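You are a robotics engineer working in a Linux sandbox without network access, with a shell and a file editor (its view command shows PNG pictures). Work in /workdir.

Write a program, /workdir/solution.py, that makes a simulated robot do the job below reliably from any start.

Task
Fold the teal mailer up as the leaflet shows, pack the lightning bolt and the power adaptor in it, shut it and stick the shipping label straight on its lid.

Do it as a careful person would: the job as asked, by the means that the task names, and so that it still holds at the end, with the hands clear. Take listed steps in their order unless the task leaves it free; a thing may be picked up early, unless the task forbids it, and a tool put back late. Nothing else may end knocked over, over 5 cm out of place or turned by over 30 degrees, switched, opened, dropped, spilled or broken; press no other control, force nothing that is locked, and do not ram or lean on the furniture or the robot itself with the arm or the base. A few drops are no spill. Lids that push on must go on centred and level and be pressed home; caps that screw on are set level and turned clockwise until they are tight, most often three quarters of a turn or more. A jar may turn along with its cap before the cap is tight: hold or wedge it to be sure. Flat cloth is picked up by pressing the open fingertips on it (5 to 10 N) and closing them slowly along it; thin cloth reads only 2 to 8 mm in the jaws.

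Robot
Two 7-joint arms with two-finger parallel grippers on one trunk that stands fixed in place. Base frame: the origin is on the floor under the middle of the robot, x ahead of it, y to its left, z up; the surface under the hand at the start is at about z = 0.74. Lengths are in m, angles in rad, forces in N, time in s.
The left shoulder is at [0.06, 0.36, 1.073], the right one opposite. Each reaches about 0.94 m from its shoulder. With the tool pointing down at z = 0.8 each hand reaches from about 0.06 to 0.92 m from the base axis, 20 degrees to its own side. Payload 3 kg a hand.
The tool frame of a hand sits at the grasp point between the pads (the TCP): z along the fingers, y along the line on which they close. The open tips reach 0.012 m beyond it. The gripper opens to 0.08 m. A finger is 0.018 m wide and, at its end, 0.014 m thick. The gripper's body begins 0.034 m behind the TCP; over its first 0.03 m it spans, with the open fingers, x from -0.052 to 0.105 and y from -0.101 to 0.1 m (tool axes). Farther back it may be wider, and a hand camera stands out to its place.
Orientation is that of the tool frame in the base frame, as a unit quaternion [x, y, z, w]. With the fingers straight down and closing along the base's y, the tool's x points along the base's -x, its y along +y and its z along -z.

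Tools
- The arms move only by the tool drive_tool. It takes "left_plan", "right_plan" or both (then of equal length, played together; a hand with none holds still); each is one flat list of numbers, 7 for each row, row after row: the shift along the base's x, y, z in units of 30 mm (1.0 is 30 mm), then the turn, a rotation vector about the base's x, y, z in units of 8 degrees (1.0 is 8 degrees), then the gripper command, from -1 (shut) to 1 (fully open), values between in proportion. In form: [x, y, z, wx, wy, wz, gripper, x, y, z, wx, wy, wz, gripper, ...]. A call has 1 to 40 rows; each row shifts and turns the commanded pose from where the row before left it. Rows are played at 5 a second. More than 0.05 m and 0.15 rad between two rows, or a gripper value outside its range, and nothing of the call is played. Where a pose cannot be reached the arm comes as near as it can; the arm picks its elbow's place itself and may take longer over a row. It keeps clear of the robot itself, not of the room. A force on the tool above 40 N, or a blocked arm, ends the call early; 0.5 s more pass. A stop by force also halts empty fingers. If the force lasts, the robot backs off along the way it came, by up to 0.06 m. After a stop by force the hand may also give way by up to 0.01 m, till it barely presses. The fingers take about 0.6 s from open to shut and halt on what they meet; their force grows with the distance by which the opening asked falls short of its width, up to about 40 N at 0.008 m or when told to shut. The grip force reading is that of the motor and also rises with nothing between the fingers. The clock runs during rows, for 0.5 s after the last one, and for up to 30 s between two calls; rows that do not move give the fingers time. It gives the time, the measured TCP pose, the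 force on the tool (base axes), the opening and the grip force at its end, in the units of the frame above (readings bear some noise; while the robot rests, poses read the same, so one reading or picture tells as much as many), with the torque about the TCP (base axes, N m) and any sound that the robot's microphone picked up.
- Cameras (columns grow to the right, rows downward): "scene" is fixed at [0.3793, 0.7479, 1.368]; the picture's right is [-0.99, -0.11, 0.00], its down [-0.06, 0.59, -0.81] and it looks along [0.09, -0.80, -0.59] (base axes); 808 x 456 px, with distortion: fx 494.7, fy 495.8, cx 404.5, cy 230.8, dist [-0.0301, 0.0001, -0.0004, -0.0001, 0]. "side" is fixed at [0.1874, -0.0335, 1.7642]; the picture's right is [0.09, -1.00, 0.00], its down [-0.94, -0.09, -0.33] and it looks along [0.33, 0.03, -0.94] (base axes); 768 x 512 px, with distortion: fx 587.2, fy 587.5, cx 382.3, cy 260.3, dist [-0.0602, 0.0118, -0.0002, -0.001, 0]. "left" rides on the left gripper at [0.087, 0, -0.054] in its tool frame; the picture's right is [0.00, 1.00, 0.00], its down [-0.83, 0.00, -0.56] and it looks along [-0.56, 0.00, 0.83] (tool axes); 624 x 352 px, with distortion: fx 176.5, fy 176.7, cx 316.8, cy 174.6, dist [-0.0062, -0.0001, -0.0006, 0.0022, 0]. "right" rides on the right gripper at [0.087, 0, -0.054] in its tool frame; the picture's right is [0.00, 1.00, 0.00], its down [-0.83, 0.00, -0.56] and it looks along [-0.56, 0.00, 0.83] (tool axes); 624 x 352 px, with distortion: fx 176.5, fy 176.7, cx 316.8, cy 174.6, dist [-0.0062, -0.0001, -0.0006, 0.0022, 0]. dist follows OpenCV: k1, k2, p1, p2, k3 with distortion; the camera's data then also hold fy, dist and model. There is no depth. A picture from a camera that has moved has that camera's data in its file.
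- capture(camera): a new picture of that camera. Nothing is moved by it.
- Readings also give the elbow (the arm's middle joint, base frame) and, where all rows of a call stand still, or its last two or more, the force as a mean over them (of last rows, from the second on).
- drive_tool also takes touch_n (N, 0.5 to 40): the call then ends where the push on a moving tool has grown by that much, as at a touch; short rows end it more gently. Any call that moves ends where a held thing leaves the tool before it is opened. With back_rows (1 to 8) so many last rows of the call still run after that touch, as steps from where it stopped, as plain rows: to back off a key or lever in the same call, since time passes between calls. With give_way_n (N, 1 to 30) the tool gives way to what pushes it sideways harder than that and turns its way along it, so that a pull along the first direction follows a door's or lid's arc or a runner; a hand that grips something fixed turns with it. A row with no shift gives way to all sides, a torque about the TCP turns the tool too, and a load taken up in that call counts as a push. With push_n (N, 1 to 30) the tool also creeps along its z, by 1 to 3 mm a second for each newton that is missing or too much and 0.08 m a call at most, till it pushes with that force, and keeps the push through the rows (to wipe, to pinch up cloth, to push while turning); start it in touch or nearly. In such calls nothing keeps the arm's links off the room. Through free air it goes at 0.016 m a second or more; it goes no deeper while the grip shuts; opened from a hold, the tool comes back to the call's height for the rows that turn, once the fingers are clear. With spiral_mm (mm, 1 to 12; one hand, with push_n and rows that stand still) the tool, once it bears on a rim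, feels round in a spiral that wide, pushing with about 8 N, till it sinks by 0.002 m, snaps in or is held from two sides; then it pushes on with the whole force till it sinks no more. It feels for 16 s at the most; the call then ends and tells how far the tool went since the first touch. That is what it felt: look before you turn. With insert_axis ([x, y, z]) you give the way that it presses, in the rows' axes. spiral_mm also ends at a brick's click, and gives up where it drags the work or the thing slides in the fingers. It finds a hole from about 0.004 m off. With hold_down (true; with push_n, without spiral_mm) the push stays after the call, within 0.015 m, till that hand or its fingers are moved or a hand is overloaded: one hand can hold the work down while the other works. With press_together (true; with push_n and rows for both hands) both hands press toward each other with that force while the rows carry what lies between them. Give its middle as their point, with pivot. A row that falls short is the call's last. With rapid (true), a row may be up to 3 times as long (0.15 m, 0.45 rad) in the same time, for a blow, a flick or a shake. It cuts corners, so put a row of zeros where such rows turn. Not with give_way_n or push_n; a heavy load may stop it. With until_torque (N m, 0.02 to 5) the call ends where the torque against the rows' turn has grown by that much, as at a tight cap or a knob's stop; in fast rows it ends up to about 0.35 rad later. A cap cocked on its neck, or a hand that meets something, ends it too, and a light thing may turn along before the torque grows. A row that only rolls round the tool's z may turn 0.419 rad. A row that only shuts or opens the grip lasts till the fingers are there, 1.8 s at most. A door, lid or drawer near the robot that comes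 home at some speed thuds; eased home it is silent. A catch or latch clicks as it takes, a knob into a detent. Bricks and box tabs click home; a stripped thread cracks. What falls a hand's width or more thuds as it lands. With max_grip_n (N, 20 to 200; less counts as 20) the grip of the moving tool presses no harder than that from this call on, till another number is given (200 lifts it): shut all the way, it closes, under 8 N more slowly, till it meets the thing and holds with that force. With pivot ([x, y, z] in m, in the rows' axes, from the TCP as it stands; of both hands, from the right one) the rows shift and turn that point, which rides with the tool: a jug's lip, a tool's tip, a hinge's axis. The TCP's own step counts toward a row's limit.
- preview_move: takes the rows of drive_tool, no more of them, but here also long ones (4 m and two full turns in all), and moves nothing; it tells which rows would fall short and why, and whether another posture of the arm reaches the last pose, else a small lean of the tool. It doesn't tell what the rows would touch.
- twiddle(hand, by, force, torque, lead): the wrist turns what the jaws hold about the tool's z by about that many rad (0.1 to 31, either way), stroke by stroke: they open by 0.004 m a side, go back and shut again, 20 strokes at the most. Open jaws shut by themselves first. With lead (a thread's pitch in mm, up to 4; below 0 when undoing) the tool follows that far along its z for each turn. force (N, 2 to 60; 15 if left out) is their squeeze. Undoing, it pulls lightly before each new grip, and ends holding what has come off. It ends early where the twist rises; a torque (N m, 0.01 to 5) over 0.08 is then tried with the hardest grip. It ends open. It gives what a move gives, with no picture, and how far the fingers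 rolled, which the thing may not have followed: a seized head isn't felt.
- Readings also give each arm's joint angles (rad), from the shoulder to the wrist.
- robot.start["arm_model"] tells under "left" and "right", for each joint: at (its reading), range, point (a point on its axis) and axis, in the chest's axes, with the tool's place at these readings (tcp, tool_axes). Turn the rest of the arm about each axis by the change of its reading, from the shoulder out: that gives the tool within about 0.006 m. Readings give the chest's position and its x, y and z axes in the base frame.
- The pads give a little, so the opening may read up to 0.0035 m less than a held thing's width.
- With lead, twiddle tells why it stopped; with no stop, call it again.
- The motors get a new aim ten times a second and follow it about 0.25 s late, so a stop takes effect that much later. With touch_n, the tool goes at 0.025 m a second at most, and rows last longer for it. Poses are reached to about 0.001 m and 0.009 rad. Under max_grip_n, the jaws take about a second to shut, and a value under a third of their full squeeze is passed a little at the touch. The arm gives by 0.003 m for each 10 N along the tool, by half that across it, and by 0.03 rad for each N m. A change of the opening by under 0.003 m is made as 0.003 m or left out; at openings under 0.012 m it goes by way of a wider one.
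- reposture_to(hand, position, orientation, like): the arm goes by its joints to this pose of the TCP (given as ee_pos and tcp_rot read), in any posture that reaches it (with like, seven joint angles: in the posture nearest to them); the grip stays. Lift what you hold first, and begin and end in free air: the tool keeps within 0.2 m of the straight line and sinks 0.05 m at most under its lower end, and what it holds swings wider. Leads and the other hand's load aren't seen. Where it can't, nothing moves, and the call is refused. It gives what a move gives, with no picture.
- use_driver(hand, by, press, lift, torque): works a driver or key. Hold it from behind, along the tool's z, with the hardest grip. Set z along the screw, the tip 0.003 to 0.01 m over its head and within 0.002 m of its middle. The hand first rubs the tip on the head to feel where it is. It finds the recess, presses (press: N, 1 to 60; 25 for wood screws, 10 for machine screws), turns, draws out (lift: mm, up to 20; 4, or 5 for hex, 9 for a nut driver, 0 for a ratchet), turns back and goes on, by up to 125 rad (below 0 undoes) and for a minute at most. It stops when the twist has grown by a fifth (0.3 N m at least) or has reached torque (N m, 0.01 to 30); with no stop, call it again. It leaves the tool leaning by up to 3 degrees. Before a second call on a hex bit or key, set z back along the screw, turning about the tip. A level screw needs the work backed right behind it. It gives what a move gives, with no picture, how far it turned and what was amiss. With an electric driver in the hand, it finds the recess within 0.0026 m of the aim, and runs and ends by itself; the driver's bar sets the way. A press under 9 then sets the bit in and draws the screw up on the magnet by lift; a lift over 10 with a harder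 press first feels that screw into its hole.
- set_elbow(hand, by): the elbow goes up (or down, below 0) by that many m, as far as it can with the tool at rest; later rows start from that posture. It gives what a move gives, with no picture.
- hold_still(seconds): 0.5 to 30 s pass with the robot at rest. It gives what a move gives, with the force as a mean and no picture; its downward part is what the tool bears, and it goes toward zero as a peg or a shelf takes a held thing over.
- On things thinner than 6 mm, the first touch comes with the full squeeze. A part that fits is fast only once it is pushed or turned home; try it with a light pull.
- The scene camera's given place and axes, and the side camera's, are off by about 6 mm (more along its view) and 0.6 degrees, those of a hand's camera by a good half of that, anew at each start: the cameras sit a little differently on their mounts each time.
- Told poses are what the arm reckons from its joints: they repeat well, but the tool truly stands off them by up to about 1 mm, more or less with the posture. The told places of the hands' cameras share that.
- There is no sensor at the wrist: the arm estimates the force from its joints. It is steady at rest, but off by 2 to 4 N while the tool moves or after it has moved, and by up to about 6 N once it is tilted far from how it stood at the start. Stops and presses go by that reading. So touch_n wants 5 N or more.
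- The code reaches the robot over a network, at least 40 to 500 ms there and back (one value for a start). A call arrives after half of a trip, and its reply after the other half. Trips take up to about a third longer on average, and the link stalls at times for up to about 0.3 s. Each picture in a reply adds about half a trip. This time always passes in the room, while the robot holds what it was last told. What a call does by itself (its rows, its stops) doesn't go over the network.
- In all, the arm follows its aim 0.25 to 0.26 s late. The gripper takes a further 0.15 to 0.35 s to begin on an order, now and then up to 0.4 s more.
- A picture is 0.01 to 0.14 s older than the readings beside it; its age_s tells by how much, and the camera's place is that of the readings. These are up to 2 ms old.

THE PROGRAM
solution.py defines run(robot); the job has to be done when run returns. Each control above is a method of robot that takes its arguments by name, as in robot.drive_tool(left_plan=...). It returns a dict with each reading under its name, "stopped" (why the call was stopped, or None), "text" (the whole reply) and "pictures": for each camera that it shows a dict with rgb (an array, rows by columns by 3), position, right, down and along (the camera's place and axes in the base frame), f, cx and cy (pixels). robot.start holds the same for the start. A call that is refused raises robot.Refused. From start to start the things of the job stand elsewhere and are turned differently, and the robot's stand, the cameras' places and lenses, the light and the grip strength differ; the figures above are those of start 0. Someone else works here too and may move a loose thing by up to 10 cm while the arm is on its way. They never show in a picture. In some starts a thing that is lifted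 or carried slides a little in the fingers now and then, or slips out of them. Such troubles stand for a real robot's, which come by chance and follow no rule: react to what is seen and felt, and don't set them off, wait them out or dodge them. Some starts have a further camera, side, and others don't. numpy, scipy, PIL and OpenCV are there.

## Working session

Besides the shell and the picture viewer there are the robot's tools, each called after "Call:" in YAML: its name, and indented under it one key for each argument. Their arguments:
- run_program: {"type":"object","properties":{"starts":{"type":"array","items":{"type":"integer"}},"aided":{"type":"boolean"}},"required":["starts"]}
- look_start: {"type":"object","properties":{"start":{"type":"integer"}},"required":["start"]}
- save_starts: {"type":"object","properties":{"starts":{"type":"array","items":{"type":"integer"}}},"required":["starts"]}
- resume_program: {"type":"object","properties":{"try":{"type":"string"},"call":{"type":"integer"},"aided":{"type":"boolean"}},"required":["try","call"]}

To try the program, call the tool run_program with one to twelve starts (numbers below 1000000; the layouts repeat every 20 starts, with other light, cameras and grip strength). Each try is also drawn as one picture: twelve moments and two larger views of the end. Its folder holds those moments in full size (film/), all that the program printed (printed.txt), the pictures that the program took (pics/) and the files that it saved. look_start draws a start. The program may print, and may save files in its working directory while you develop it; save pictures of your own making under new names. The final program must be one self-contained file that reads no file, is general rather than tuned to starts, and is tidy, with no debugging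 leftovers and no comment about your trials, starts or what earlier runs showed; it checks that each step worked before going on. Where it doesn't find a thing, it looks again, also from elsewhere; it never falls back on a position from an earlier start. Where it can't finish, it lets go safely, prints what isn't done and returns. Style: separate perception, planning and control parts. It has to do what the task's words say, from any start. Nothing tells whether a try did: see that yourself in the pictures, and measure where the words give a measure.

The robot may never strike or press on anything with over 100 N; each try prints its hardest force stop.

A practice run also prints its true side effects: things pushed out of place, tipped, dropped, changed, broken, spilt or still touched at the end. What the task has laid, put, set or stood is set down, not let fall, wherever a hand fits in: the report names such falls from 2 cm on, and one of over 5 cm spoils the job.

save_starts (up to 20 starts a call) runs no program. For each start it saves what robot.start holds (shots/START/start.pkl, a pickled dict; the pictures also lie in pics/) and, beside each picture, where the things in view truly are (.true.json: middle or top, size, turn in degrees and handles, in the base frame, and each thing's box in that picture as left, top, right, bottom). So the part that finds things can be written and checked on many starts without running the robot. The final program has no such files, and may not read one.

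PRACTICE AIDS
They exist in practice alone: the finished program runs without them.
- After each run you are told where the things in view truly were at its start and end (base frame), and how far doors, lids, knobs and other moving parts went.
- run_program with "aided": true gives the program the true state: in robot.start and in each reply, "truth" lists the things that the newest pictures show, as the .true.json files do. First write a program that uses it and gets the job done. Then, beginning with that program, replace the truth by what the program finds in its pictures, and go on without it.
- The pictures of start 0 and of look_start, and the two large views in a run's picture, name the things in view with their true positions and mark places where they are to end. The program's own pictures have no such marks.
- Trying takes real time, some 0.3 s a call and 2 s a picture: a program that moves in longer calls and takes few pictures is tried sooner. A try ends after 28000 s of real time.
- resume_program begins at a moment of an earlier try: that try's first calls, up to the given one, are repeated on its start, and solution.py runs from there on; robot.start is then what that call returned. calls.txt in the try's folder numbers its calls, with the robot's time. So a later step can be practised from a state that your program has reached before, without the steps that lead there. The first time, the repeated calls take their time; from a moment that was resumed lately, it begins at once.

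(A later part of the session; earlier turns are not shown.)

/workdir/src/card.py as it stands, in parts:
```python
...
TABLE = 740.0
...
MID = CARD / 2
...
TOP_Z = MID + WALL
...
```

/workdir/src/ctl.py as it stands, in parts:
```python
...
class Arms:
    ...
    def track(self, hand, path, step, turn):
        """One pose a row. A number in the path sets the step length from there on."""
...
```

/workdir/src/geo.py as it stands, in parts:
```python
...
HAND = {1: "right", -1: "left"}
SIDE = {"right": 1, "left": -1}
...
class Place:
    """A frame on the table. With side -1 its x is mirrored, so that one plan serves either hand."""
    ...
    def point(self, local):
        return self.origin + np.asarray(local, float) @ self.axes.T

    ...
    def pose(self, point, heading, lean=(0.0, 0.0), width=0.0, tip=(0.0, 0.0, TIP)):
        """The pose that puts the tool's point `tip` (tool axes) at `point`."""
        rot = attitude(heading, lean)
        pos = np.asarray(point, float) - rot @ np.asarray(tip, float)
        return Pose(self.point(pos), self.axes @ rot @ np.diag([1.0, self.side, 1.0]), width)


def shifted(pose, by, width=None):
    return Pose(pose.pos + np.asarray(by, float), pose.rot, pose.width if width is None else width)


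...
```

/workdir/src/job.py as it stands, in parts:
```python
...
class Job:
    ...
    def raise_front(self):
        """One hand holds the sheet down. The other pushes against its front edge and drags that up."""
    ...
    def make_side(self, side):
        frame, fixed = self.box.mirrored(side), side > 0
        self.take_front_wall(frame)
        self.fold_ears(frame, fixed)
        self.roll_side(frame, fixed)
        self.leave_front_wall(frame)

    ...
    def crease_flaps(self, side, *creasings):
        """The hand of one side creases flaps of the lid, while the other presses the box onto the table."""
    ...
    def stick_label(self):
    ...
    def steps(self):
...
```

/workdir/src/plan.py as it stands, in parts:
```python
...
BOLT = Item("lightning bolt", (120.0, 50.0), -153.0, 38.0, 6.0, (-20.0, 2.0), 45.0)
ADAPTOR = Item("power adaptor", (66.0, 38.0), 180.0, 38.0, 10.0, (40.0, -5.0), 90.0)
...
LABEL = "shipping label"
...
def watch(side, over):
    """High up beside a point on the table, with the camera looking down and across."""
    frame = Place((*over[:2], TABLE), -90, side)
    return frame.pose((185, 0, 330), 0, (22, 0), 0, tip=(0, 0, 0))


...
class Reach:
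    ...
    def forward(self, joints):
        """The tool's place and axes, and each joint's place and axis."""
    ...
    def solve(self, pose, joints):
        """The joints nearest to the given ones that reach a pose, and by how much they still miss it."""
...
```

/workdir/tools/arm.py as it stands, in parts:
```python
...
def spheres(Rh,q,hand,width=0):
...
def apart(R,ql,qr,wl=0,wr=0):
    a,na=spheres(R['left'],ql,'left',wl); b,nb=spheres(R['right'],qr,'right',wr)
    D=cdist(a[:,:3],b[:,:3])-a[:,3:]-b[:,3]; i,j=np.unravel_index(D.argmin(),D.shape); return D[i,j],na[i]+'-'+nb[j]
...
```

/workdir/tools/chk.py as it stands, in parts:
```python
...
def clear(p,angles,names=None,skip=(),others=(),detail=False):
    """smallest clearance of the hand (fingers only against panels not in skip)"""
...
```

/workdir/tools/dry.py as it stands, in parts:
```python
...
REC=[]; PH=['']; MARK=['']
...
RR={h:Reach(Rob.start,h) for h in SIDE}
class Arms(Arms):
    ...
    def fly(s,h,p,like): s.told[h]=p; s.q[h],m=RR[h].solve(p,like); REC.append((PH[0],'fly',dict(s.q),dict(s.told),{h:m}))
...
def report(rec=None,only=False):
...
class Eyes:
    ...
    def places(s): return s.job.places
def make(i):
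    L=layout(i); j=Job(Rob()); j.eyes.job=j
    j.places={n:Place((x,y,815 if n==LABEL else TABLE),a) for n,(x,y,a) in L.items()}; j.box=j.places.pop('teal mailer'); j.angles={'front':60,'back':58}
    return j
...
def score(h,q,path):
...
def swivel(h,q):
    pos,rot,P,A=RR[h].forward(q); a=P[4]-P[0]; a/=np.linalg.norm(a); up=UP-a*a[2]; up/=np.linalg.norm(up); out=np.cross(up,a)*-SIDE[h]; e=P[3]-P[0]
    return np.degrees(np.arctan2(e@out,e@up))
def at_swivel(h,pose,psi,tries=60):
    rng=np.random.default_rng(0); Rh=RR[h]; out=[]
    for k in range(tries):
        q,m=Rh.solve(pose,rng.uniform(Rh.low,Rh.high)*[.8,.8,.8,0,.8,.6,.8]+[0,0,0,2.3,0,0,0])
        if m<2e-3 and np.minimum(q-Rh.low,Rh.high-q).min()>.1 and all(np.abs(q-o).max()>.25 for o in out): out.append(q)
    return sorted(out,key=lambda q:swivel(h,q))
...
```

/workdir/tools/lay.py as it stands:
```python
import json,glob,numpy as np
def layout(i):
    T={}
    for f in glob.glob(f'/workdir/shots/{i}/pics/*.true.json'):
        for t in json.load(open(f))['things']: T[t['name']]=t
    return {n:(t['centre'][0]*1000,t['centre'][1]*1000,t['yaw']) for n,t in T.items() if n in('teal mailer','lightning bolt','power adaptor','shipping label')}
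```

```bash
cd /workdir && cat >> tools/dry.py <<'E'
def walk(h,pose,seed,step=.15,n=14):
    Rh=RR[h]; q0,m=Rh.solve(pose,seed); out=[q0]
    for sg in(1,-1):
        q=q0; last=None
        for _ in range(n):
            pos,rot,P,A=Rh.forward(q); v=np.linalg.svd(np.vstack([np.cross(A,(pos-P)/300).T,A.T]))[2][-1]
            v=v*np.sign(v@last) if last is not None else v*sg; last=v
            q,m=Rh.solve(pose,q+step*v)
            if m>2e-3 or np.minimum(q-Rh.low,Rh.high-q).min()<.05: break
            out.append(q)
    return sorted(out,key=lambda q:swivel(h,q))
def scan(h,rec,start,seeds,minlim=0,step=.15):
    rec=[r for r in rec if h in r[4]]; path=[(at,t[h]) for _,at,q,t,m in rec]; o='left' if h=='right' else 'right'
    for seed in seeds:
      for q in walk(h,start,seed,step):
        lim,sv,low,wl,ws,Q=score(h,q,path)
        if lim<minlim: continue
        g=min((apart(RR,*((x,r[2][o]) if h=='left' else (r[2][o],x)),r[3]['left'].width,r[3]['right'].width)+(r[1],) for x,r in zip(Q[::2],rec[::2])))
        print(f'{swivel(h,q):4.0f}',q,f'lim {lim:.2f} {wl} sv {sv:.2f} {ws} low {low:.0f} arms {g[0]:.0f} {g[1]} {g[2]} -> {swivel(h,Q[-1]):.0f}')
E
cat > /tmp/t3.py <<'E'
exec(open('/workdir/tools/dry.py').read())
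for gx,gy,side in((475,10,-1),(475,95,-1),(475,10,1),(475,130,1),(475,250,1)):
    j=make(19); j.site=j.box=Place((gx,gy,TABLE),-90); print(gx,gy,side)
    for s,h in HAND.items(): j.arms.fly(h,watch(s,j.box.origin),j.arms.ELBOW_UP)
    REC.clear(); j.make_side(side)
    scan(HAND[side],REC,watch(side,j.box.origin),[[1.6,-1.1,-1.2,2.5,-.8,1.1,-.6],[-1.5,1.1,1.9,2.5,-.8,1.1,-.6]],-.1,.2)
E
time python3 /tmp/t3.py
```

```text
475 10 -1
  73 [ 1.7 -1.2 -1.2  2.4 -0.9  1.2 -0.6] lim 0.00 roll_side:237 J2 sv 0.18 fold_ears:214 low 81 arms 30 l7-fore fold_ears:209 -> 82
  81 [ 1.7 -1.4 -1.2  2.4 -1.   1.3 -0.5] lim 0.00 fold_ears:214 J2 sv 0.28 fold_ears:214 low 81 arms 30 l7-fore fold_ears:209 -> 82
  89 [ 1.8 -1.5 -1.2  2.4 -1.   1.4 -0.5] lim 0.00 fold_ears:214 J2 sv 0.35 fold_ears:214 low 81 arms 30 l7-fore fold_ears:209 -> 82
  97 [ 1.9 -1.6 -1.2  2.4 -1.1  1.5 -0.4] lim 0.00 fold_ears:214 J2 sv 0.35 fold_ears:214 low 81 arms 30 l7-fore fold_ears:209 -> 82
  74 [-1.4  1.2  1.9  2.4 -0.9  1.2 -0.6] lim 0.00 roll_side:233 J2 sv 0.19 fold_ears:214 low 81 arms 30 l7-fore fold_ears:209 -> 82
  82 [-1.4  1.4  1.9  2.4 -1.   1.3 -0.5] lim 0.00 fold_ears:214 J2 sv 0.28 fold_ears:214 low 81 arms 30 l7-fore fold_ears:209 -> 82
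  90 [-1.3  1.5  2.   2.4 -1.1  1.4 -0.4] lim 0.00 fold_ears:214 J2 sv 0.35 fold_ears:214 low 81 arms 30 l7-fore fold_ears:209 -> 82
  98 [-1.3  1.6  2.   2.4 -1.1  1.5 -0.4] lim 0.00 fold_ears:214 J2 sv 0.35 fold_ears:214 low 81 arms 30 l7-fore fold_ears:209 -> 82
475 95 -1
  21 [ 0.8 -0.5 -0.7  2.5  0.1  1.  -1.5] lim 0.03 fold_ears:209 J4 sv 0.08 fold_ears:222 low 119 arms -63 fore-fore roll_side:245 -> -15
  26 [ 0.9 -0.6 -0.8  2.5 -0.   1.  -1.4] lim 0.03 fold_ears:209 J4 sv 0.09 fold_ears:222 low 120 arms -65 fore-fore roll_side:245 -> -18
  31 [ 1.  -0.6 -0.9  2.5 -0.1  1.  -1.3] lim 0.04 fold_ears:209 J4 sv 0.08 fold_ears:224 low 121 arms -67 fore-fore fold_ears:226 -> -19
  37 [ 1.1 -0.7 -1.   2.5 -0.2  1.  -1.2] lim 0.04 fold_ears:224 J6 sv 0.04 fold_ears:214 low 121 arms -67 fore-fore fold_ears:226 -> -19
  72 [ 1.4 -1.2 -1.2  2.5 -0.8  1.2 -0.8] lim 0.09 roll_side:237 J2 sv 0.12 fold_ears:214 low 83 arms 31 l7-fore fold_ears:209 -> 72
  80 [ 1.5 -1.3 -1.2  2.5 -0.9  1.3 -0.7] lim 0.00 roll_side:233 J2 sv 0.26 fold_ears:214 low 83 arms 31 l7-fore fold_ears:209 -> 81
  88 [ 1.6 -1.5 -1.2  2.4 -1.   1.4 -0.7] lim 0.00 fold_ears:214 J2 sv 0.34 fold_ears:214 low 83 arms 31 l7-fore fold_ears:209 -> 81
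  96 [ 1.6 -1.6 -1.1  2.4 -1.   1.5 -0.6] lim 0.00 fold_ears:214 J2 sv 0.36 fold_ears:214 low 83 arms 31 l7-fore fold_ears:209 -> 81
  72 [-1.7  1.2  2.   2.5 -0.8  1.2 -0.8] lim 0.08 roll_side:237 J2 sv 0.13 fold_ears:214 low 83 arms 31 l7-fore fold_ears:209 -> 73
  80 [-1.6  1.3  2.   2.5 -0.9  1.3 -0.7] lim 0.00 roll_side:233 J2 sv 0.26 fold_ears:214 low 83 arms 31 l7-fore fold_ears:209 -> 81
  88 [-1.6  1.5  2.   2.4 -1.   1.4 -0.7] lim 0.00 fold_ears:214 J2 sv 0.34 fold_ears:214 low 83 arms 31 l7-fore fold_ears:209 -> 81
  96 [-1.5  1.6  2.   2.4 -1.   1.5 -0.6] lim 0.00 fold_ears:214 J2 sv 0.36 fold_ears:214 low 83 arms 31 l7-fore fold_ears:209 -> 81
475 10 1
  72 [ 1.7 -1.2 -1.2  2.4 -0.9  1.2 -0.5] lim 0.00 roll_side:233 J2 sv 0.17 fold_ears:214 low 82 arms 30 fore-l7 fold_ears:209 -> 82
  80 [ 1.8 -1.3 -1.2  2.4 -1.   1.3 -0.5] lim 0.00 fold_ears:214 J2 sv 0.27 fold_ears:214 low 81 arms 30 fore-l7 fold_ears:209 -> 82
  88 [ 1.8 -1.5 -1.2  2.4 -1.1  1.4 -0.4] lim 0.00 fold_ears:214 J2 sv 0.34 fold_ears:214 low 81 arms 30 fore-l7 fold_ears:209 -> 82
  96 [ 1.9 -1.6 -1.2  2.4 -1.1  1.5 -0.4] lim 0.00 fold_ears:214 J2 sv 0.35 fold_ears:214 low 81 arms 30 fore-l7 fold_ears:209 -> 82
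   7 [-2.5  0.4  2.8  2.5  0.3  0.9 -1.4] lim 0.00 fold_ears:209 J3 sv 0.08 roll_side:233 low 143 arms -4 fore-l6 fold_ears:214 -> 0
  11 [-2.3  0.4  2.7  2.5  0.3  0.9 -1.4] lim 0.00 fold_ears:209 J3 sv 0.08 roll_side:233 low 143 arms -4 fore-l6 fold_ears:214 -> 0
  14 [-2.2  0.4  2.6  2.5  0.2  0.9 -1.3] lim 0.00 fold_ears:209 J3 sv 0.08 roll_side:233 low 143 arms -4 fore-l6 fold_ears:214 -> 0
  18 [-2.1  0.4  2.4  2.5  0.1  0.9 -1.3] lim 0.00 fold_ears:209 J3 sv 0.08 roll_side:233 low 143 arms -4 fore-l6 fold_ears:214 -> 0
  22 [-2.   0.5  2.3  2.5  0.   0.9 -1.2] lim 0.00 fold_ears:214 J5 sv 0.08 roll_side:233 low 143 arms -4 fore-l6 fold_ears:214 -> 0
  27 [-1.9  0.5  2.2  2.5 -0.1  0.9 -1.1] lim 0.00 fold_ears:214 J5 sv 0.08 roll_side:233 low 143 arms -4 fore-l6 fold_ears:214 -> 0
  32 [-1.8  0.6  2.2  2.5 -0.2  0.9 -1. ] lim 0.00 fold_ears:214 J5 sv 0.08 roll_side:233 low 143 arms -4 fore-l6 fold_ears:214 -> 0
  38 [-1.7  0.7  2.1  2.5 -0.3  0.9 -0.9] lim 0.00 fold_ears:220 J3 sv 0.08 roll_side:233 low 143 arms -5 fore-l6 fold_ears:214 -> 0
  44 [-1.6  0.8  2.   2.5 -0.4  0.9 -0.9] lim 0.00 fold_ears:220 J3 sv 0.07 fold_ears:214 low 143 arms -5 fore-l6 fold_ears:214 -> 0
  73 [-1.4  1.2  1.9  2.4 -0.9  1.2 -0.5] lim 0.00 roll_side:233 J2 sv 0.18 fold_ears:214 low 82 arms 30 fore-l7 fold_ears:209 -> 82
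  80 [-1.3  1.3  1.9  2.4 -1.   1.3 -0.5] lim 0.00 fold_ears:214 J2 sv 0.27 fold_ears:214 low 81 arms 30 fore-l7 fold_ears:209 -> 82
  88 [-1.3  1.5  2.   2.4 -1.1  1.4 -0.4] lim 0.00 fold_ears:214 J2 sv 0.34 fold_ears:214 low 81 arms 30 fore-l7 fold_ears:209 -> 82
  96 [-1.2  1.6  2.   2.4 -1.1  1.5 -0.4] lim 0.00 fold_ears:214 J2 sv 0.35 fold_ears:214 low 81 arms 30 fore-l7 fold_ears:209 -> 82
475 130 1
  36 [ 1.9 -0.6 -1.2  2.3 -0.4  0.8 -0.7] lim 0.00 fold_ears:209 J1 sv 0.13 fold_ears:209 low 86 arms 38 fore-l7 fold_ears:209 -> 80
  42 [ 1.9 -0.7 -1.3  2.3 -0.5  0.8 -0.6] lim 0.00 fold_ears:209 J1 sv 0.18 fold_ears:209 low 86 arms 38 fore-l7 fold_ears:209 -> 80
  48 [ 2.  -0.8 -1.3  2.3 -0.6  0.9 -0.5] lim 0.00 fold_ears:209 J1 sv 0.24 fold_ears:214 low 86 arms 38 fore-l7 fold_ears:209 -> 80
  55 [ 2.  -0.9 -1.3  2.3 -0.7  1.  -0.4] lim 0.00 fold_ears:209 J1 sv 0.24 fold_ears:214 low 86 arms 38 fore-l7 fold_ears:209 -> 80
  63 [ 2.1 -1.  -1.3  2.3 -0.9  1.  -0.4] lim 0.00 fold_ears:209 J1 sv 0.24 fold_ears:214 low 86 arms 38 fore-l7 fold_ears:209 -> 80
  70 [ 2.1 -1.2 -1.3  2.3 -1.   1.1 -0.3] lim 0.00 fold_ears:209 J1 sv 0.24 fold_ears:214 low 86 arms 38 fore-l7 fold_ears:209 -> 80
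  78 [ 2.1 -1.3 -1.3  2.3 -1.1  1.2 -0.3] lim 0.00 roll_side:233 J2 sv 0.28 fold_ears:214 low 85 arms 38 fore-l7 fold_ears:209 -> 80
  86 [ 2.2 -1.4 -1.2  2.3 -1.2  1.3 -0.2] lim 0.00 fold_ears:214 J2 sv 0.34 fold_ears:214 low 83 arms 38 fore-l7 fold_ears:209 -> 80
  94 [ 2.2 -1.5 -1.2  2.3 -1.2  1.4 -0.2] lim 0.00 fold_ears:214 J2 sv 0.35 fold_ears:214 low 83 arms 38 fore-l7 fold_ears:209 -> 80
 102 [ 2.3 -1.7 -1.2  2.2 -1.3  1.6 -0.1] lim 0.00 fold_ears:214 J2 sv 0.35 fold_ears:214 low 83 arms 38 fore-l7 fold_ears:209 -> 80
  37 [-1.3  0.6  1.9  2.3 -0.4  0.8 -0.7] lim -0.09 fold_ears:214 J6 sv 0.07 fold_ears:214 low 87 arms 3 l6-fore roll_side:258 -> -23
  43 [-1.2  0.7  1.9  2.3 -0.5  0.8 -0.6] lim 0.00 fold_ears:214 J6 sv 0.08 fold_ears:214 low 84 arms 3 l6-fore roll_side:258 -> -23
  49 [-1.2  0.8  1.8  2.3 -0.6  0.9 -0.5] lim 0.01 fold_ears:214 J6 sv 0.10 fold_ears:220 low 81 arms 4 l6-fore roll_side:258 -> -22
  56 [-1.1  0.9  1.8  2.3 -0.8  1.  -0.4] lim 0.02 fold_ears:214 J6 sv 0.11 fold_ears:214 low 83 arms 9 l6-fore roll_side:258 -> -16
  64 [-1.1  1.   1.8  2.3 -0.9  1.  -0.4] lim 0.00 roll_side:237 J2 sv 0.15 fold_ears:214 low 86 arms 38 fore-l7 fold_ears:209 -> 81
  71 [-1.   1.2  1.8  2.3 -1.   1.1 -0.3] lim 0.00 roll_side:233 J2 sv 0.23 fold_ears:214 low 86 arms 38 fore-l7 fold_ears:209 -> 81
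  79 [-1.   1.3  1.9  2.3 -1.1  1.2 -0.3] lim 0.00 fold_ears:214 J2 sv 0.29 fold_ears:214 low 85 arms 38 fore-l7 fold_ears:209 -> 81
  87 [-0.9  1.4  1.9  2.3 -1.2  1.3 -0.2] lim 0.00 fold_ears:214 J2 sv 0.35 fold_ears:214 low 83 arms 38 fore-l7 fold_ears:209 -> 81
  95 [-0.9  1.5  1.9  2.3 -1.3  1.5 -0.2] lim 0.00 fold_ears:214 J2 sv 0.35 fold_ears:214 low 83 arms 38 fore-l7 fold_ears:209 -> 81
 103 [-0.8  1.7  2.   2.2 -1.3  1.6 -0.1] lim 0.00 fold_ears:214 J2 sv 0.35 fold_ears:214 low 83 arms 38 fore-l7 fold_ears:209 -> 81
475 250 1
   1 [ 0.3  0.   0.4  2.1  0.4  0.8 -1.1] lim 0.12 fold_ears:214 J6 sv 0.05 fold_ears:214 low 94 arms 30 l6-fore roll_side:258 -> -30
   1 [ 0.2  0.   0.6  2.1  0.4  0.8 -1.1] lim 0.15 fold_ears:214 J6 sv 0.09 fold_ears:214 low 90 arms 30 l6-fore roll_side:258 -> -30
   1 [ 0.   0.   0.7  2.1  0.4  0.8 -1.1] lim 0.16 fold_ears:214 J6 sv 0.12 fold_ears:214 low 87 arms 31 l6-fore roll_side:258 -> -29
   2 [-0.1  0.   0.9  2.1  0.4  0.8 -1.1] lim 0.17 fold_ears:214 J6 sv 0.14 fold_ears:218 low 85 arms 32 l6-fore roll_side:258 -> -28
   2 [-0.3  0.   1.   2.1  0.4  0.8 -1.1] lim 0.17 fold_ears:214 J6 sv 0.15 fold_ears:218 low 83 arms 34 l6-fore roll_side:258 -> -26
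   3 [-0.4  0.1  1.1  2.1  0.3  0.8 -1. ] lim 0.17 fold_ears:214 J6 sv 0.17 fold_ears:218 low 82 arms 35 l6-fore roll_side:258 -> -25
   5 [-0.5  0.1  1.3  2.1  0.3  0.7 -1. ] lim 0.17 fold_ears:214 J6 sv 0.17 fold_ears:218 low 82 arms 35 l6-fore roll_side:258 -> -25
   8 [-0.6  0.1  1.4  2.1  0.2  0.7 -1. ] lim 0.17 fold_ears:214 J6 sv 0.16 fold_ears:209 low 82 arms 36 l6-fore roll_side:258 -> -25
  12 [-0.7  0.2  1.5  2.1  0.1  0.7 -0.9] lim 0.17 fold_ears:214 J6 sv 0.17 fold_ears:209 low 82 arms 36 l6-fore roll_side:258 -> -24
  18 [-0.7  0.3  1.5  2.1 -0.   0.7 -0.8] lim 0.17 fold_ears:214 J6 sv 0.19 fold_ears:218 low 81 arms 37 l6-fore roll_side:258 -> -24
  24 [-0.7  0.4  1.5  2.1 -0.2  0.7 -0.7] lim 0.17 fold_ears:214 J6 sv 0.20 fold_ears:218 low 81 arms 38 l6-fore roll_side:258 -> -23
  29 [-0.7  0.5  1.6  2.1 -0.3  0.7 -0.6] lim 0.17 fold_ears:214 J6 sv 0.20 fold_ears:214 low 81 arms 40 l6-fore roll_side:258 -> -21
  36 [-0.7  0.6  1.6  2.1 -0.5  0.8 -0.5] lim 0.17 fold_ears:214 J6 sv 0.17 fold_ears:214 low 82 arms 43 l6-fore roll_side:258 -> -18
  42 [-0.7  0.7  1.6  2.1 -0.6  0.8 -0.4] lim 0.16 fold_ears:214 J6 sv 0.12 fold_ears:214 low 85 arms 46 fore-l7 fold_ears:209 -> -15
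  49 [-0.7  0.8  1.6  2.1 -0.7  0.9 -0.3] lim 0.14 fold_ears:214 J6 sv 0.07 fold_ears:214 low 86 arms 46 fore-l7 fold_ears:209 -> -13
  63 [-0.7  1.   1.7  2.1 -1.   1.  -0.2] lim -0.02 fold_ears:214 J7 sv 0.19 fold_ears:214 low 87 arms 46 fore-l7 fold_ears:209 -> 80
  71 [-0.6  1.1  1.7  2.1 -1.1  1.1 -0.2] lim 0.00 roll_side:237 J2 sv 0.25 fold_ears:214 low 87 arms 46 fore-l7 fold_ears:209 -> 80
  79 [-0.6  1.3  1.8  2.  -1.2  1.2 -0.1] lim 0.00 roll_side:233 J2 sv 0.30 fold_ears:214 low 87 arms 46 fore-l7 fold_ears:209 -> 80
  87 [-0.6  1.4  1.8  2.  -1.3  1.3 -0.1] lim 0.00 fold_ears:214 J2 sv 0.35 fold_ears:214 low 86 arms 46 fore-l7 fold_ears:209 -> 80
  95 [-0.5  1.5  1.9  2.  -1.4  1.4 -0.1] lim 0.00 fold_ears:214 J2 sv 0.35 fold_ears:214 low 86 arms 46 fore-l7 fold_ears:209 -> 80
 103 [-0.5  1.6  1.9  2.  -1.4  1.6 -0. ] lim 0.00 fold_ears:214 J2 sv 0.35 fold_ears:214 low 86 arms 46 fore-l7 fold_ears:209 -> 80
real	0m24.207s
user	0m23.544s
sys	0m0.058s
```

```bash
cd /workdir && cat > /tmp/t4.py <<'E'
exec(open('/workdir/tools/dry.py').read())
for OUT in([-1.3,1.35,1.9,2.4,-1.0,1.3,-0.5],[-1.5,1.0,2.0,2.4,-.7,1.1,-0.7],[1.7,-1.3,-1.2,2.4,-1.0,1.3,-0.5]):
  for gx,gy in((475,10),):
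    REC.clear(); j=make(19); j.site=j.box=Place((gx,gy,TABLE),-90); print(gx,gy,OUT)
    j.places[BOLT.name]=Place((620,350,740),-90); j.places[ADAPTOR.name]=Place((620,350,740),-90)
    for n,f in j.steps()[3:]:
        PH[0]='x'
        for s,h in HAND.items(): j.arms.fly(h,watch(s,j.box.origin),OUT)
        PH[0]=n; f()
    report()
E
time python3 /tmp/t4.py
```

```text
475 10 [-1.3, 1.35, 1.9, 2.4, -1.0, 1.3, -0.5]
  x:
  walls: rlim=0.11@push:161 J2
  left side: llim=0.00@fold_ears:214 J2 llow=89@fold_ears:214
  right side: llim=0.13@roll_side:236 J2 rlim=0.00@fold_ears:214 J2 rlow=88@fold_ears:214
  bolt:
  adaptor:
  left flaps: llim=-1.70@crease_wi:337 J6
  right flap: rlim=0.00@crease_wi:337 J2
  wings: rlim=0.08@overfold_:364 J2 llim=0.10@overfold_:364 J2
  shut:
  label: arms=-0.05@stick_lab:409 cam-palm rlim=-2.05@stick_lab:397 J5
475 10 [-1.5, 1.0, 2.0, 2.4, -0.7, 1.1, -0.7]
  x:
  walls: rsv=0.07@overfold_:174
  left side: llim=-0.92@fold_ears:214 J6
  right side: llow=77@roll_side:236 rlim=-0.76@fold_ears:214 J6 rsv=0.08@fold_ears:220
  bolt: lsv=0.08@pack:314
  adaptor:
  left flaps: llim=-1.70@crease_wi:337 J6
  right flap: rlim=-1.48@crease_wi:337 J6
  wings:
  shut:
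  label: arms=-0.05@stick_lab:409 cam-palm rlim=-2.05@stick_lab:397 J5
475 10 [1.7, -1.3, -1.2, 2.4, -1.0, 1.3, -0.5]
  x:
  walls: rlim=-0.20@overfold_:171 J1
  left side: llim=0.00@fold_ears:214 J2 llow=88@fold_ears:214
  right side: rlim=0.00@roll_side:233 J2 rlow=87@fold_ears:214
  bolt:
  adaptor: llim=0.08@pack:308 J1
  left flaps: llim=-2.05@crease_wi:337 J1
  right flap: rlim=0.05@crease_wi:337 J2
  wings: rlim=0.11@overfold_:364 J2 llim=0.13@overfold_:364 J2
  shut: rlim=-0.31@shut_lid:375 J1
  label: arms=-0.05@stick_lab:409 cam-palm rlim=-2.05@stick_lab:397 J5
real	0m6.208s
user	0m5.771s
sys	0m0.073s
```

```bash
cd /workdir && cat > /tmp/t5.py <<'E'
exec(open('/workdir/tools/dry.py').read())
for OUT in([-1.3,1.35,1.9,2.4,-1.0,1.3,-0.5],):
  for i in range(20):
    REC.clear(); j=make(i); j.arms.push=-11*j.box.axes[:,1]
    PH[0]='x'
    for s,h in HAND.items(): j.arms.fly(h,watch(s,j.box.origin),OUT)
    REC.clear(); PH[0]=f'{i} {j.box.origin[:2]} {j.box.yaw} {[round(swivel(h,j.arms.q[h])) for h in SIDE]}'; j.raise_front()
    report()
j=make(19); j.site=j.box=Place((475,10,TABLE),-90)
for side,c in((-1,j.crease_tuck),(1,j.crease_wing)):
    for s,h in HAND.items(): j.arms.fly(h,watch(s,j.box.origin),OUT)
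    REC.clear(); j.crease_flaps(side,c); print(c.__name__)
    scan(HAND[side],REC,watch(side,j.box.origin),[j.arms.ELBOW_UP,OUT],0.1,.3)
E
time python3 /tmp/t5.py
```

```text
  0 [535.  75.] 140.0 [78, 85]: arms=26@raise_fro:97 cam-cam
  1 [474.  33.] -25.0 [80, 84]: arms=26@raise_fro:97 cam-cam
  2 [ 487. -149.] 17.0 [90, 74]: arms=26@raise_fro:97 cam-cam
  3 [500. -37.] -86.0 [84, 80]: arms=26@raise_fro:97 cam-cam llim=0.10@bite:68 J2
  4 [519.   4.] -118.0 [82, 82]: arms=26@raise_fro:97 cam-cam rlim=0.10@bite:68 J2
  5 [540.  -7.] -116.0 [82, 81]: arms=26@raise_fro:97 cam-cam rlim=0.09@bite:68 J2
  6 [457. -13.] -78.0 [83, 81]: arms=26@raise_fro:97 cam-cam llim=0.12@bite:68 J2
  7 [513. 171.] -54.0 [73, 90]: arms=26@raise_fro:97 cam-cam llim=0.06@bite:68 J2
  8 [462. 110.] -95.0 [75, 89]: arms=26@raise_fro:97 cam-cam rlim=0.11@bite:68 J2
  9 [474.  78.] -106.0 [77, 87]: arms=26@raise_fro:97 cam-cam rlim=0.11@bite:68 J2
  10 [324.   5.] -91.0 [83, 84]: arms=26@raise_fro:97 cam-cam rlim=0.06@bite:68 J3
  11 [566.  16.] -128.0 [80, 82]: arms=26@raise_fro:97 cam-cam rlim=0.09@bite:68 J2
  12 [636.  -5.] 157.0 [81, 80]: arms=26@raise_fro:97 cam-cam
  13 [335. -46.] -76.0 [88, 79]: arms=26@raise_fro:97 cam-cam rlim=0.00@raise_fro:84 J3 rsv=0.06@raise_fro:92
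  14 [344. -38.] -87.0 [87, 79]: arms=26@raise_fro:97 cam-cam rlim=0.00@bite:68 J3 rsv=0.04@raise_fro:101
  15 [540. 119.] -104.0 [76, 87]: arms=26@raise_fro:97 cam-cam rlim=0.08@bite:68 J2
  16 [423.   2.] -82.0 [82, 83]: arms=26@raise_fro:97 cam-cam llim=0.13@bite:68 J2 rsv=0.10@raise_fro:101
  17 [439.  71.] -49.0 [78, 87]: arms=26@raise_fro:97 cam-cam llim=0.13@bite:68 J2
  18 [549.  -8.] -61.0 [82, 81]: arms=26@raise_fro:97 cam-cam llim=0.09@bite:68 J2
  19 [592. -34.] 7.0 [82, 79]: arms=26@raise_fro:97 cam-cam
crease_tuck
 -84 [-1.4 -1.4  1.1  2.4  1.4  2.  -2.2] lim 0.12 crease_tu:323 J5 sv 0.40 crease_tu:320 low 129 arms 52 fore-l7 crease_tu:323 -> -52
 -72 [-1.3 -1.2  1.1  2.4  1.3  1.8 -2.1] lim 0.28 crease_tu:323 J5 sv 0.36 crease_tu:320 low 136 arms 66 fore-l7 crease_tu:323 -> -44
 -59 [-1.1 -1.   1.1  2.4  1.2  1.6 -2.1] lim 0.44 crease_tu:323 J5 sv 0.30 crease_tu:320 low 142 arms 78 fing-palm crease_tu:327 -> -35
 -47 [-1.  -0.8  1.1  2.4  1.1  1.5 -2. ] lim 0.46 crease_tu:328 J4 sv 0.20 crease_tu:320 low 147 arms 78 fing-palm crease_tu:327 -> -25
 -37 [-0.9 -0.7  1.   2.4  1.   1.3 -1.9] lim 0.51 crease_tu:328 J4 sv 0.17 crease_tu:320 low 156 arms 78 fing-palm crease_tu:327 -> 17
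 -27 [-0.7 -0.5  0.9  2.4  0.9  1.2 -1.9] lim 0.51 crease_tu:328 J4 sv 0.37 crease_tu:320 low 156 arms 78 fing-palm crease_tu:327 -> 8
 -20 [-0.5 -0.5  0.7  2.5  0.8  1.1 -1.8] lim 0.51 crease_tu:328 J4 sv 0.47 crease_tu:323 low 156 arms 78 fing-palm crease_tu:327 -> 5
 -13 [-0.3 -0.4  0.5  2.5  0.7  1.1 -1.7] lim 0.50 crease_tu:328 J4 sv 0.49 crease_tu:320 low 156 arms 78 fing-palm crease_tu:327 -> 3
  -8 [-0.1 -0.4  0.4  2.5  0.6  1.  -1.7] lim 0.50 crease_tu:328 J4 sv 0.50 crease_tu:320 low 156 arms 78 fing-palm crease_tu:327 -> 1
  -4 [ 0.1 -0.4  0.2  2.5  0.5  1.  -1.6] lim 0.50 crease_tu:328 J4 sv 0.50 crease_tu:320 low 156 arms 78 fing-palm crease_tu:327 -> -0
   1 [ 0.3 -0.3 -0.   2.5  0.4  0.9 -1.6] lim 0.50 crease_tu:328 J4 sv 0.50 crease_tu:320 low 155 arms 78 fing-palm crease_tu:327 -> -2
   5 [ 0.5 -0.4 -0.2  2.5  0.4  0.9 -1.5] lim 0.49 crease_tu:328 J4 sv 0.46 crease_tu:328 low 155 arms 78 fing-palm crease_tu:327 -> -3
  10 [ 0.7 -0.4 -0.4  2.5  0.3  0.9 -1.4] lim 0.49 crease_tu:328 J4 sv 0.39 crease_tu:328 low 154 arms 78 fing-palm crease_tu:327 -> -5
  15 [ 0.9 -0.4 -0.6  2.5  0.2  0.9 -1.3] lim 0.48 crease_tu:328 J4 sv 0.31 crease_tu:328 low 152 arms 78 fing-palm crease_tu:327 -> -9
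  21 [ 1.1 -0.5 -0.8  2.5  0.   0.9 -1.3] lim 0.47 crease_tu:328 J4 sv 0.17 crease_tu:320 low 150 arms 78 fing-palm crease_tu:327 -> -18
  29 [ 1.2 -0.6 -0.9  2.5 -0.1  0.9 -1.1] lim 0.49 crease_tu:320 J4 sv 0.24 crease_tu:320 low 155 arms 78 fing-palm crease_tu:327 -> 28
  37 [ 1.3 -0.7 -1.   2.5 -0.3  0.9 -1. ] lim 0.26 crease_tu:323 J2 sv 0.23 crease_tu:323 low 145 arms 78 fing-palm crease_tu:327 -> 40
  12 [-2.4  0.4  2.7  2.5  0.2  0.9 -1.4] lim 0.20 crease_tu:320 J3 sv 0.36 crease_tu:328 low 153 arms 78 fing-palm crease_tu:327 -> -6
  17 [-2.2  0.4  2.5  2.5  0.1  0.9 -1.3] lim 0.38 crease_tu:320 J3 sv 0.28 crease_tu:328 low 152 arms 78 fing-palm crease_tu:327 -> -11
  24 [-2.   0.5  2.3  2.5 -0.   0.9 -1.2] lim 0.47 crease_tu:328 J4 sv 0.09 crease_tu:320 low 149 arms 78 fing-palm crease_tu:327 -> -21
  31 [-1.9  0.6  2.2  2.5 -0.2  0.9 -1.1] lim 0.49 crease_tu:320 J4 sv 0.29 crease_tu:320 low 153 arms 78 fing-palm crease_tu:327 -> 32
  40 [-1.8  0.7  2.1  2.5 -0.3  0.9 -1. ] lim 0.14 crease_tu:323 J2 sv 0.24 crease_tu:323 low 134 arms 78 fing-palm crease_tu:327 -> 44
crease_wing
 -97 [-1.4 -1.6  1.1  2.4  1.5  2.1 -2.1] lim 0.21 crease_wi:334 J2 sv 0.42 crease_wi:337 low 194 arms 29 l7-fore crease_wi:337 -> -81
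 -84 [-1.3 -1.4  1.1  2.4  1.4  2.  -2.1] lim 0.40 crease_wi:334 J2 sv 0.39 crease_wi:337 low 202 arms 32 l7-fore crease_wi:337 -> -68
 -72 [-1.2 -1.2  1.1  2.4  1.3  1.8 -2.1] lim 0.43 crease_wi:337 J5 sv 0.37 crease_wi:337 low 213 arms 41 l7-fore crease_wi:337 -> -52
 -60 [-1.1 -1.   1.1  2.4  1.2  1.6 -2. ] lim 0.36 crease_wi:337 J5 sv 0.33 crease_wi:344 low 228 arms 44 cam-palm crease_wi:340 -> -34
 -48 [-1.  -0.8  1.1  2.4  1.1  1.4 -2. ] lim 0.21 crease_wi:337 J5 sv 0.06 crease_wi:344 low 249 arms 44 cam-palm crease_wi:340 -> -11
  75 [ 1.8 -1.3 -1.2  2.4 -0.9  1.2 -0.5] lim 0.15 crease_wi:334 J2 sv 0.25 crease_wi:344 low 149 arms 44 cam-palm crease_wi:340 -> 83
  70 [-1.4  1.2  1.9  2.4 -0.8  1.2 -0.6] lim 0.24 crease_wi:334 J2 sv 0.17 crease_wi:344 low 149 arms 44 cam-palm crease_wi:340 -> 78
real	0m7.507s
user	0m7.448s
sys	0m0.083s
```

```bash
cd /workdir && cat >> tools/dry.py <<'E'
def ease(Rh,q):
    pos,rot,P,A=Rh.forward(q); J=np.vstack([np.cross(A,(pos-P)/300).T,A.T])*np.clip(np.minimum(q-Rh.low,Rh.high-q)/.4,0,1)
    return np.linalg.svd(J)[1][-1]
def trial(h,q,path):
    Rh=RR[h]; best=(9,''); Q=[]
    for at,p in path:
        q,m=Rh.solve(p,q); Q.append(q); best=min(best,(ease(Rh,q)-10*m*(m>2e-3),at))
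        if best[0]<-.3: break
    return best,Q
def report(rec=None,only=False):
    by={}
    for ph,at,q,told,miss in rec or REC:
        m=by.setdefault(ph,{})
        def low(k,v,extra=''):
            if k not in m or v<m[k][0]: m[k]=(v,at+extra)
        g,n=apart(RR,q['left'],q['right'],told['left'].width,told['right'].width); low('arms',g,' '+n)
        for h in miss:
            Rh=RR[h]; room=np.minimum(q[h]-Rh.low,Rh.high-q[h]); low(h[0]+'ease',ease(Rh,q[h])-10*miss[h]*(miss[h]>2e-3),f' J{room.argmin()+1}:{room.min():.2f}')
            low(h[0]+'fold',3.04-q[h][3])
            S,N=spheres(Rh,q[h],h); k=[i for i,n in enumerate(N) if n in('elbow','fore','l6') and S[i,0]>150]
            if k: low(h[0]+'low',(S[k,2]-S[k,3]).min()-TABLE)
    lim={'arms':30,'ease':.15,'fold':.14,'low':90}
    for ph,m in by.items():
        bad=[f'{k}={v:.{0 if abs(v)>3 else 2}f}@{at}' for k,(v,at) in m.items() if v<lim[k if k=='arms' else k[1:]] and 'cam-cam' not in at]
        if bad or not only: print(f'  {ph}:',*bad)
OUT=[-1.3,1.35,1.9,2.4,-1.0,1.3,-0.5]; OUT2=[1.7,-1.3,-1.2,2.4,-1.0,1.3,-0.5]; UPP=Arms.ELBOW_UP
E
cat > /tmp/t6.py <<'E'
exec(open('/workdir/tools/dry.py').read())
for i in (0,2,5,9,10,13,17,12,4):
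    j=make(i); j.site=j.box=Place((475,10,TABLE),-90)
    for s,h in HAND.items(): j.arms.fly(h,watch(s,j.box.origin),OUT)
    REC.clear(); j.stick_label(); h='right'; f=j.places[LABEL]; print(i,f.origin,f.yaw)
    rec=[r for r in REC if h in r[4]]; path=[(at,t[h]) for _,at,q,t,m in rec]; res=[]
    for q in at_swivel(h,path[0][1],0,100):
        (e,at),Q=trial(h,q,path)
        if e>0.02:
            g=min(apart(RR,r[2]['left'],x,r[3]['left'].width,r[3]['right'].width)+(r[1],) for x,r in zip(Q[::2],rec[::2]))
            res.append((-e,f'   {swivel(h,q):.0f} {q} {e:.2f} {at} fold {3.04-max(x[3] for x in Q):.2f} arms {g[0]:.0f} {g[1]} {g[2]} end {swivel(h,Q[-1]):.0f}'))
    print(*[r[1] for r in sorted(res)[:5]],sep='\n')
E
time python3 /tmp/t6.py
```

```text
0 [ 483. -340.  815.] -65.0

2 [ 508. -395.  815.] -90.0

5 [ 763. -259.  815.] -127.0
   11 [-0.4  0.3  0.8  2.  -1.3  0.9  0.3] 0.18 stick_lab:413 fold 0.14 arms 9 cam-palm stick_lab:412 end -18
   3 [ 0.1  0.2  0.3  2.  -1.2  0.8  0.3] 0.15 stick_lab:413 fold 0.07 arms 9 cam-palm stick_lab:412 end -7
9 [ 652. -192.  815.] -104.0
   -3 [ 0.1 -0.2  0.3  2.5 -1.4  0.4  0.3] 0.15 stick_lab:413 fold 0.07 arms 10 cam-palm stick_lab:412 end -7
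   0 [ 0.4 -0.2 -0.   2.5 -1.4  0.5  0.3] 0.08 stick_lab:413 fold 0.02 arms 10 cam-palm stick_lab:412 end 3
10 [ 478. -296.  815.] -114.0

13 [ 457. -395.  815.] -69.0

17 [ 464. -241.  815.] -62.0

12 [ 658. -345.  815.] -90.0
   -30 [-1.  -0.5  1.2  2.6  1.9  0.2 -3. ] 0.18 fly fold 0.18 arms 9 cam-palm stick_lab:412 end -42
   -15 [ 2.4  0.3 -2.2  2.5  2.1  0.  -3.4] 0.08 stick_lab:413 fold 0.18 arms 9 cam-palm stick_lab:412 end -42
   -62 [ 1.9  1.1 -1.8  2.6  1.9  0.7 -2.8] 0.08 stick_lab:413 fold 0.07 arms 9 cam-palm stick_lab:412 end -54
4 [ 689. -424.  815.] -84.0
   -46 [ 1.7  0.8 -1.9  2.5  1.9  0.8 -3.1] 0.08 stick_lab:413 fold 0.18 arms 9 cam-palm stick_lab:412 end -42
real	0m9.879s
user	0m9.355s
sys	0m0.110s
```

```bash
cd /workdir && cat > /tmp/t6.py <<'E'
exec(open('/workdir/tools/dry.py').read())
def lp(f,y,z,hd,lean=50,w=0): return f.pose((0,y,z),hd,(0,-lean),w)
def best(h,keys,n=3):
    a=make(0).arms; a.told[h]=keys[0]; path=[('%d'%k,p) for k,p in enumerate(a.track(h,keys[1:],20,6))]; res=[]
    for q in at_swivel(h,keys[0],0,80):
        (e,at),Q=trial(h,q,path)
        if e>0.02 and abs(swivel(h,q))<110: res.append((-e,f'     {swivel(h,q):.0f} {q} {e:.2f} @{at}/{len(path)} fold {3.04-max(x[3] for x in Q):.2f}'))
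    print(*[r[1] for r in sorted(res)[:n]],sep='\n')
for i in (0,2,10,13,17,14,9):
    f=make(i).places[LABEL]
    for hd in(0,180):
        print(i,f.origin,f.yaw,hd); there=lp(f,-26,12,hd)
        best('right',[lp(f,-30,130,hd),shifted(there,-40*there.rot[:,2]),there]+[lp(f,y,z,hd) for y,z in((-20,28),(-8,53),(0,78),(0,130))],2)
spot=Place(Place((475,10,TABLE),-90).point((23,-3,TOP_Z+MID)),-90)
for hd in(0,180):
    print('lay',hd); best('right',[lp(spot,-8,140,hd),lp(spot,-8,54,hd),lp(spot,-26,17,hd),lp(spot,-64,25,hd),lp(spot,-70,60,hd)],6)
E
time python3 /tmp/t6.py
```

```text
0 [ 483. -340.  815.] -65.0 0
     80 [-2.2  1.4  1.4  2.9 -2.1  0.5 -1. ] 0.28 @0/16 fold 0.13
     87 [ 0.9 -1.5 -1.8  2.9 -2.1  0.6 -1.1] 0.27 @0/16 fold 0.11
0 [ 483. -340.  815.] -65.0 180
     -12 [-0.5 -0.4  0.5  2.9  2.1  0.5 -0.7] 0.24 @1/16 fold 0.13
     -4 [-0.1 -0.4  0.2  2.9  2.1  0.4 -0.8] 0.23 @0/16 fold 0.14
2 [ 508. -395.  815.] -90.0 0
     79 [ 1.  -1.4 -1.6  2.9 -2.3  0.8 -0.5] 0.07 @7/16 fold 0.12
     64 [ 1.  -1.1 -1.5  2.9 -2.4  0.6 -0.2] 0.06 @7/16 fold 0.15
2 [ 508. -395.  815.] -90.0 180
     -48 [-1.1 -0.9  1.3  2.9  2.4  0.6 -0.1] 0.07 @7/16 fold 0.13
     -46 [ 2.   0.8 -1.8  2.9  2.4  0.6 -0.2] 0.07 @7/16 fold 0.14
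10 [ 478. -296.  815.] -114.0 0
     11 [ 0.8 -0.4 -0.5  2.9 -1.8  0.7  0.7] 0.29 @1/16 fold 0.14
     8 [-2.5  0.4  2.8  2.9 -1.8  0.7  0.7] 0.29 @1/16 fold 0.14
10 [ 478. -296.  815.] -114.0 180
     -44 [ 2.2  0.8 -1.8  2.6 -2.7 -0.1 -1. ] 0.31 @7/16 fold 0.37
     -43 [-1.  -0.8  1.6  2.6  2.7 -0.1  0.1] 0.30 @7/16 fold 0.42
13 [ 457. -395.  815.] -69.0 0
     51 [ 0.8 -0.9 -1.6  2.8 -2.3  0.  -0.6] 0.24 @15/16 fold 0.20
     46 [ 0.8 -0.8 -1.6  2.8 -2.5 -0.  -0.3] 0.23 @7/16 fold 0.25
13 [ 457. -395.  815.] -69.0 180
     19 [ 0.5 -0.5 -0.7  2.9  2.1  0.2 -1.1] 0.17 @0/16 fold 0.10
     44 [-2.3  0.8  1.6  2.8 -2.7 -0.  -3.2] 0.13 @7/16 fold 0.27
17 [ 464. -241.  815.] -62.0 0
     51 [ 1.2 -0.9 -1.5  2.9 -2.5  0.3 -0.1] 0.10 @7/16 fold 0.16
     59 [-1.9  1.   1.6  2.9 -2.4  0.4 -0.3] 0.10 @7/16 fold 0.14
17 [ 464. -241.  815.] -62.0 180
     40 [-1.9  0.7  1.8  2.8 -2.6  0.2 -2.9] 0.09 @7/16 fold 0.17
     9 [ 0.7 -0.4 -0.4  2.8  2.7  0.2 -1.4] 0.09 @7/16 fold 0.14
14 [ 541. -337.  815.] -114.0 0
     67 [-1.6  1.2  1.7  2.8 -2.2  1.4  0.3] 0.38 @4/16 fold 0.19
     42 [ 1.4 -0.7 -1.3  2.8 -2.1  1.   0.5] 0.32 @4/16 fold 0.24
14 [ 541. -337.  815.] -114.0 180
     60 [-1.7  1.1  1.7  2.8 -2.2  1.3 -2.8] 0.38 @4/16 fold 0.20
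     83 [-1.6  1.5  1.7  2.9 -2.3  1.6 -3. ] 0.33 @7/16 fold 0.16
9 [ 652. -192.  815.] -104.0 0
     74 [ 2.1 -1.3 -1.6  2.4 -2.3  1.4  0.2] 0.54 @5/16 fold 0.60
     42 [-1.   0.7  1.4  2.4 -2.   1.   0.4] 0.47 @0/16 fold 0.65
9 [ 652. -192.  815.] -104.0 180
     75 [ 2.1 -1.3 -1.6  2.4 -2.3  1.5 -3. ] 0.53 @5/16 fold 0.59
     56 [-1.   1.   1.5  2.4 -2.1  1.2 -2.8] 0.52 @14/16 fold 0.63
lay 0
     -44 [-0.8 -0.8  1.7  2.6 -0.1 -0.1 -0.3] 0.38 @8/13 fold 0.33
     -44 [ 2.3  0.8 -1.4  2.6  0.  -0.1 -0.5] 0.36 @8/13 fold 0.33
     -43 [ 2.3  0.8 -1.5  2.6 -0.3 -0.1 -0.2] 0.36 @8/13 fold 0.33
     68 [ 2.5 -1.2 -1.5  2.5 -2.1  1.6  0.4] 0.35 @10/13 fold 0.41
     -44 [-0.8 -0.8  1.7  2.6  0.2 -0.1 -0.6] 0.34 @8/13 fold 0.34
     -43 [-0.8 -0.7  1.6  2.6 -0.6 -0.1  0. ] 0.32 @8/13 fold 0.35
lay 180
     88 [-0.7  1.5  1.6  2.6 -2.3  1.8 -2.9] 0.44 @10/13 fold 0.38
     77 [ 2.5 -1.3 -1.5  2.6 -2.2  1.7 -2.8] 0.39 @10/13 fold 0.40
     36 [-0.7  0.6  1.6  2.5 -1.9  1.1 -2.6] 0.38 @0/13 fold 0.46
     1 [ 0.2  0.   0.6  2.5 -1.7  0.6 -2.5] 0.32 @0/13 fold 0.50
     2 [-0.   0.   0.8  2.5 -1.7  0.6 -2.5] 0.32 @0/13 fold 0.49
     -0 [ 0.9  0.  -0.1  2.5 -1.6  0.6 -2.5] 0.32 @0/13 fold 0.50
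real	0m9.367s
user	0m9.176s
sys	0m0.100s
```

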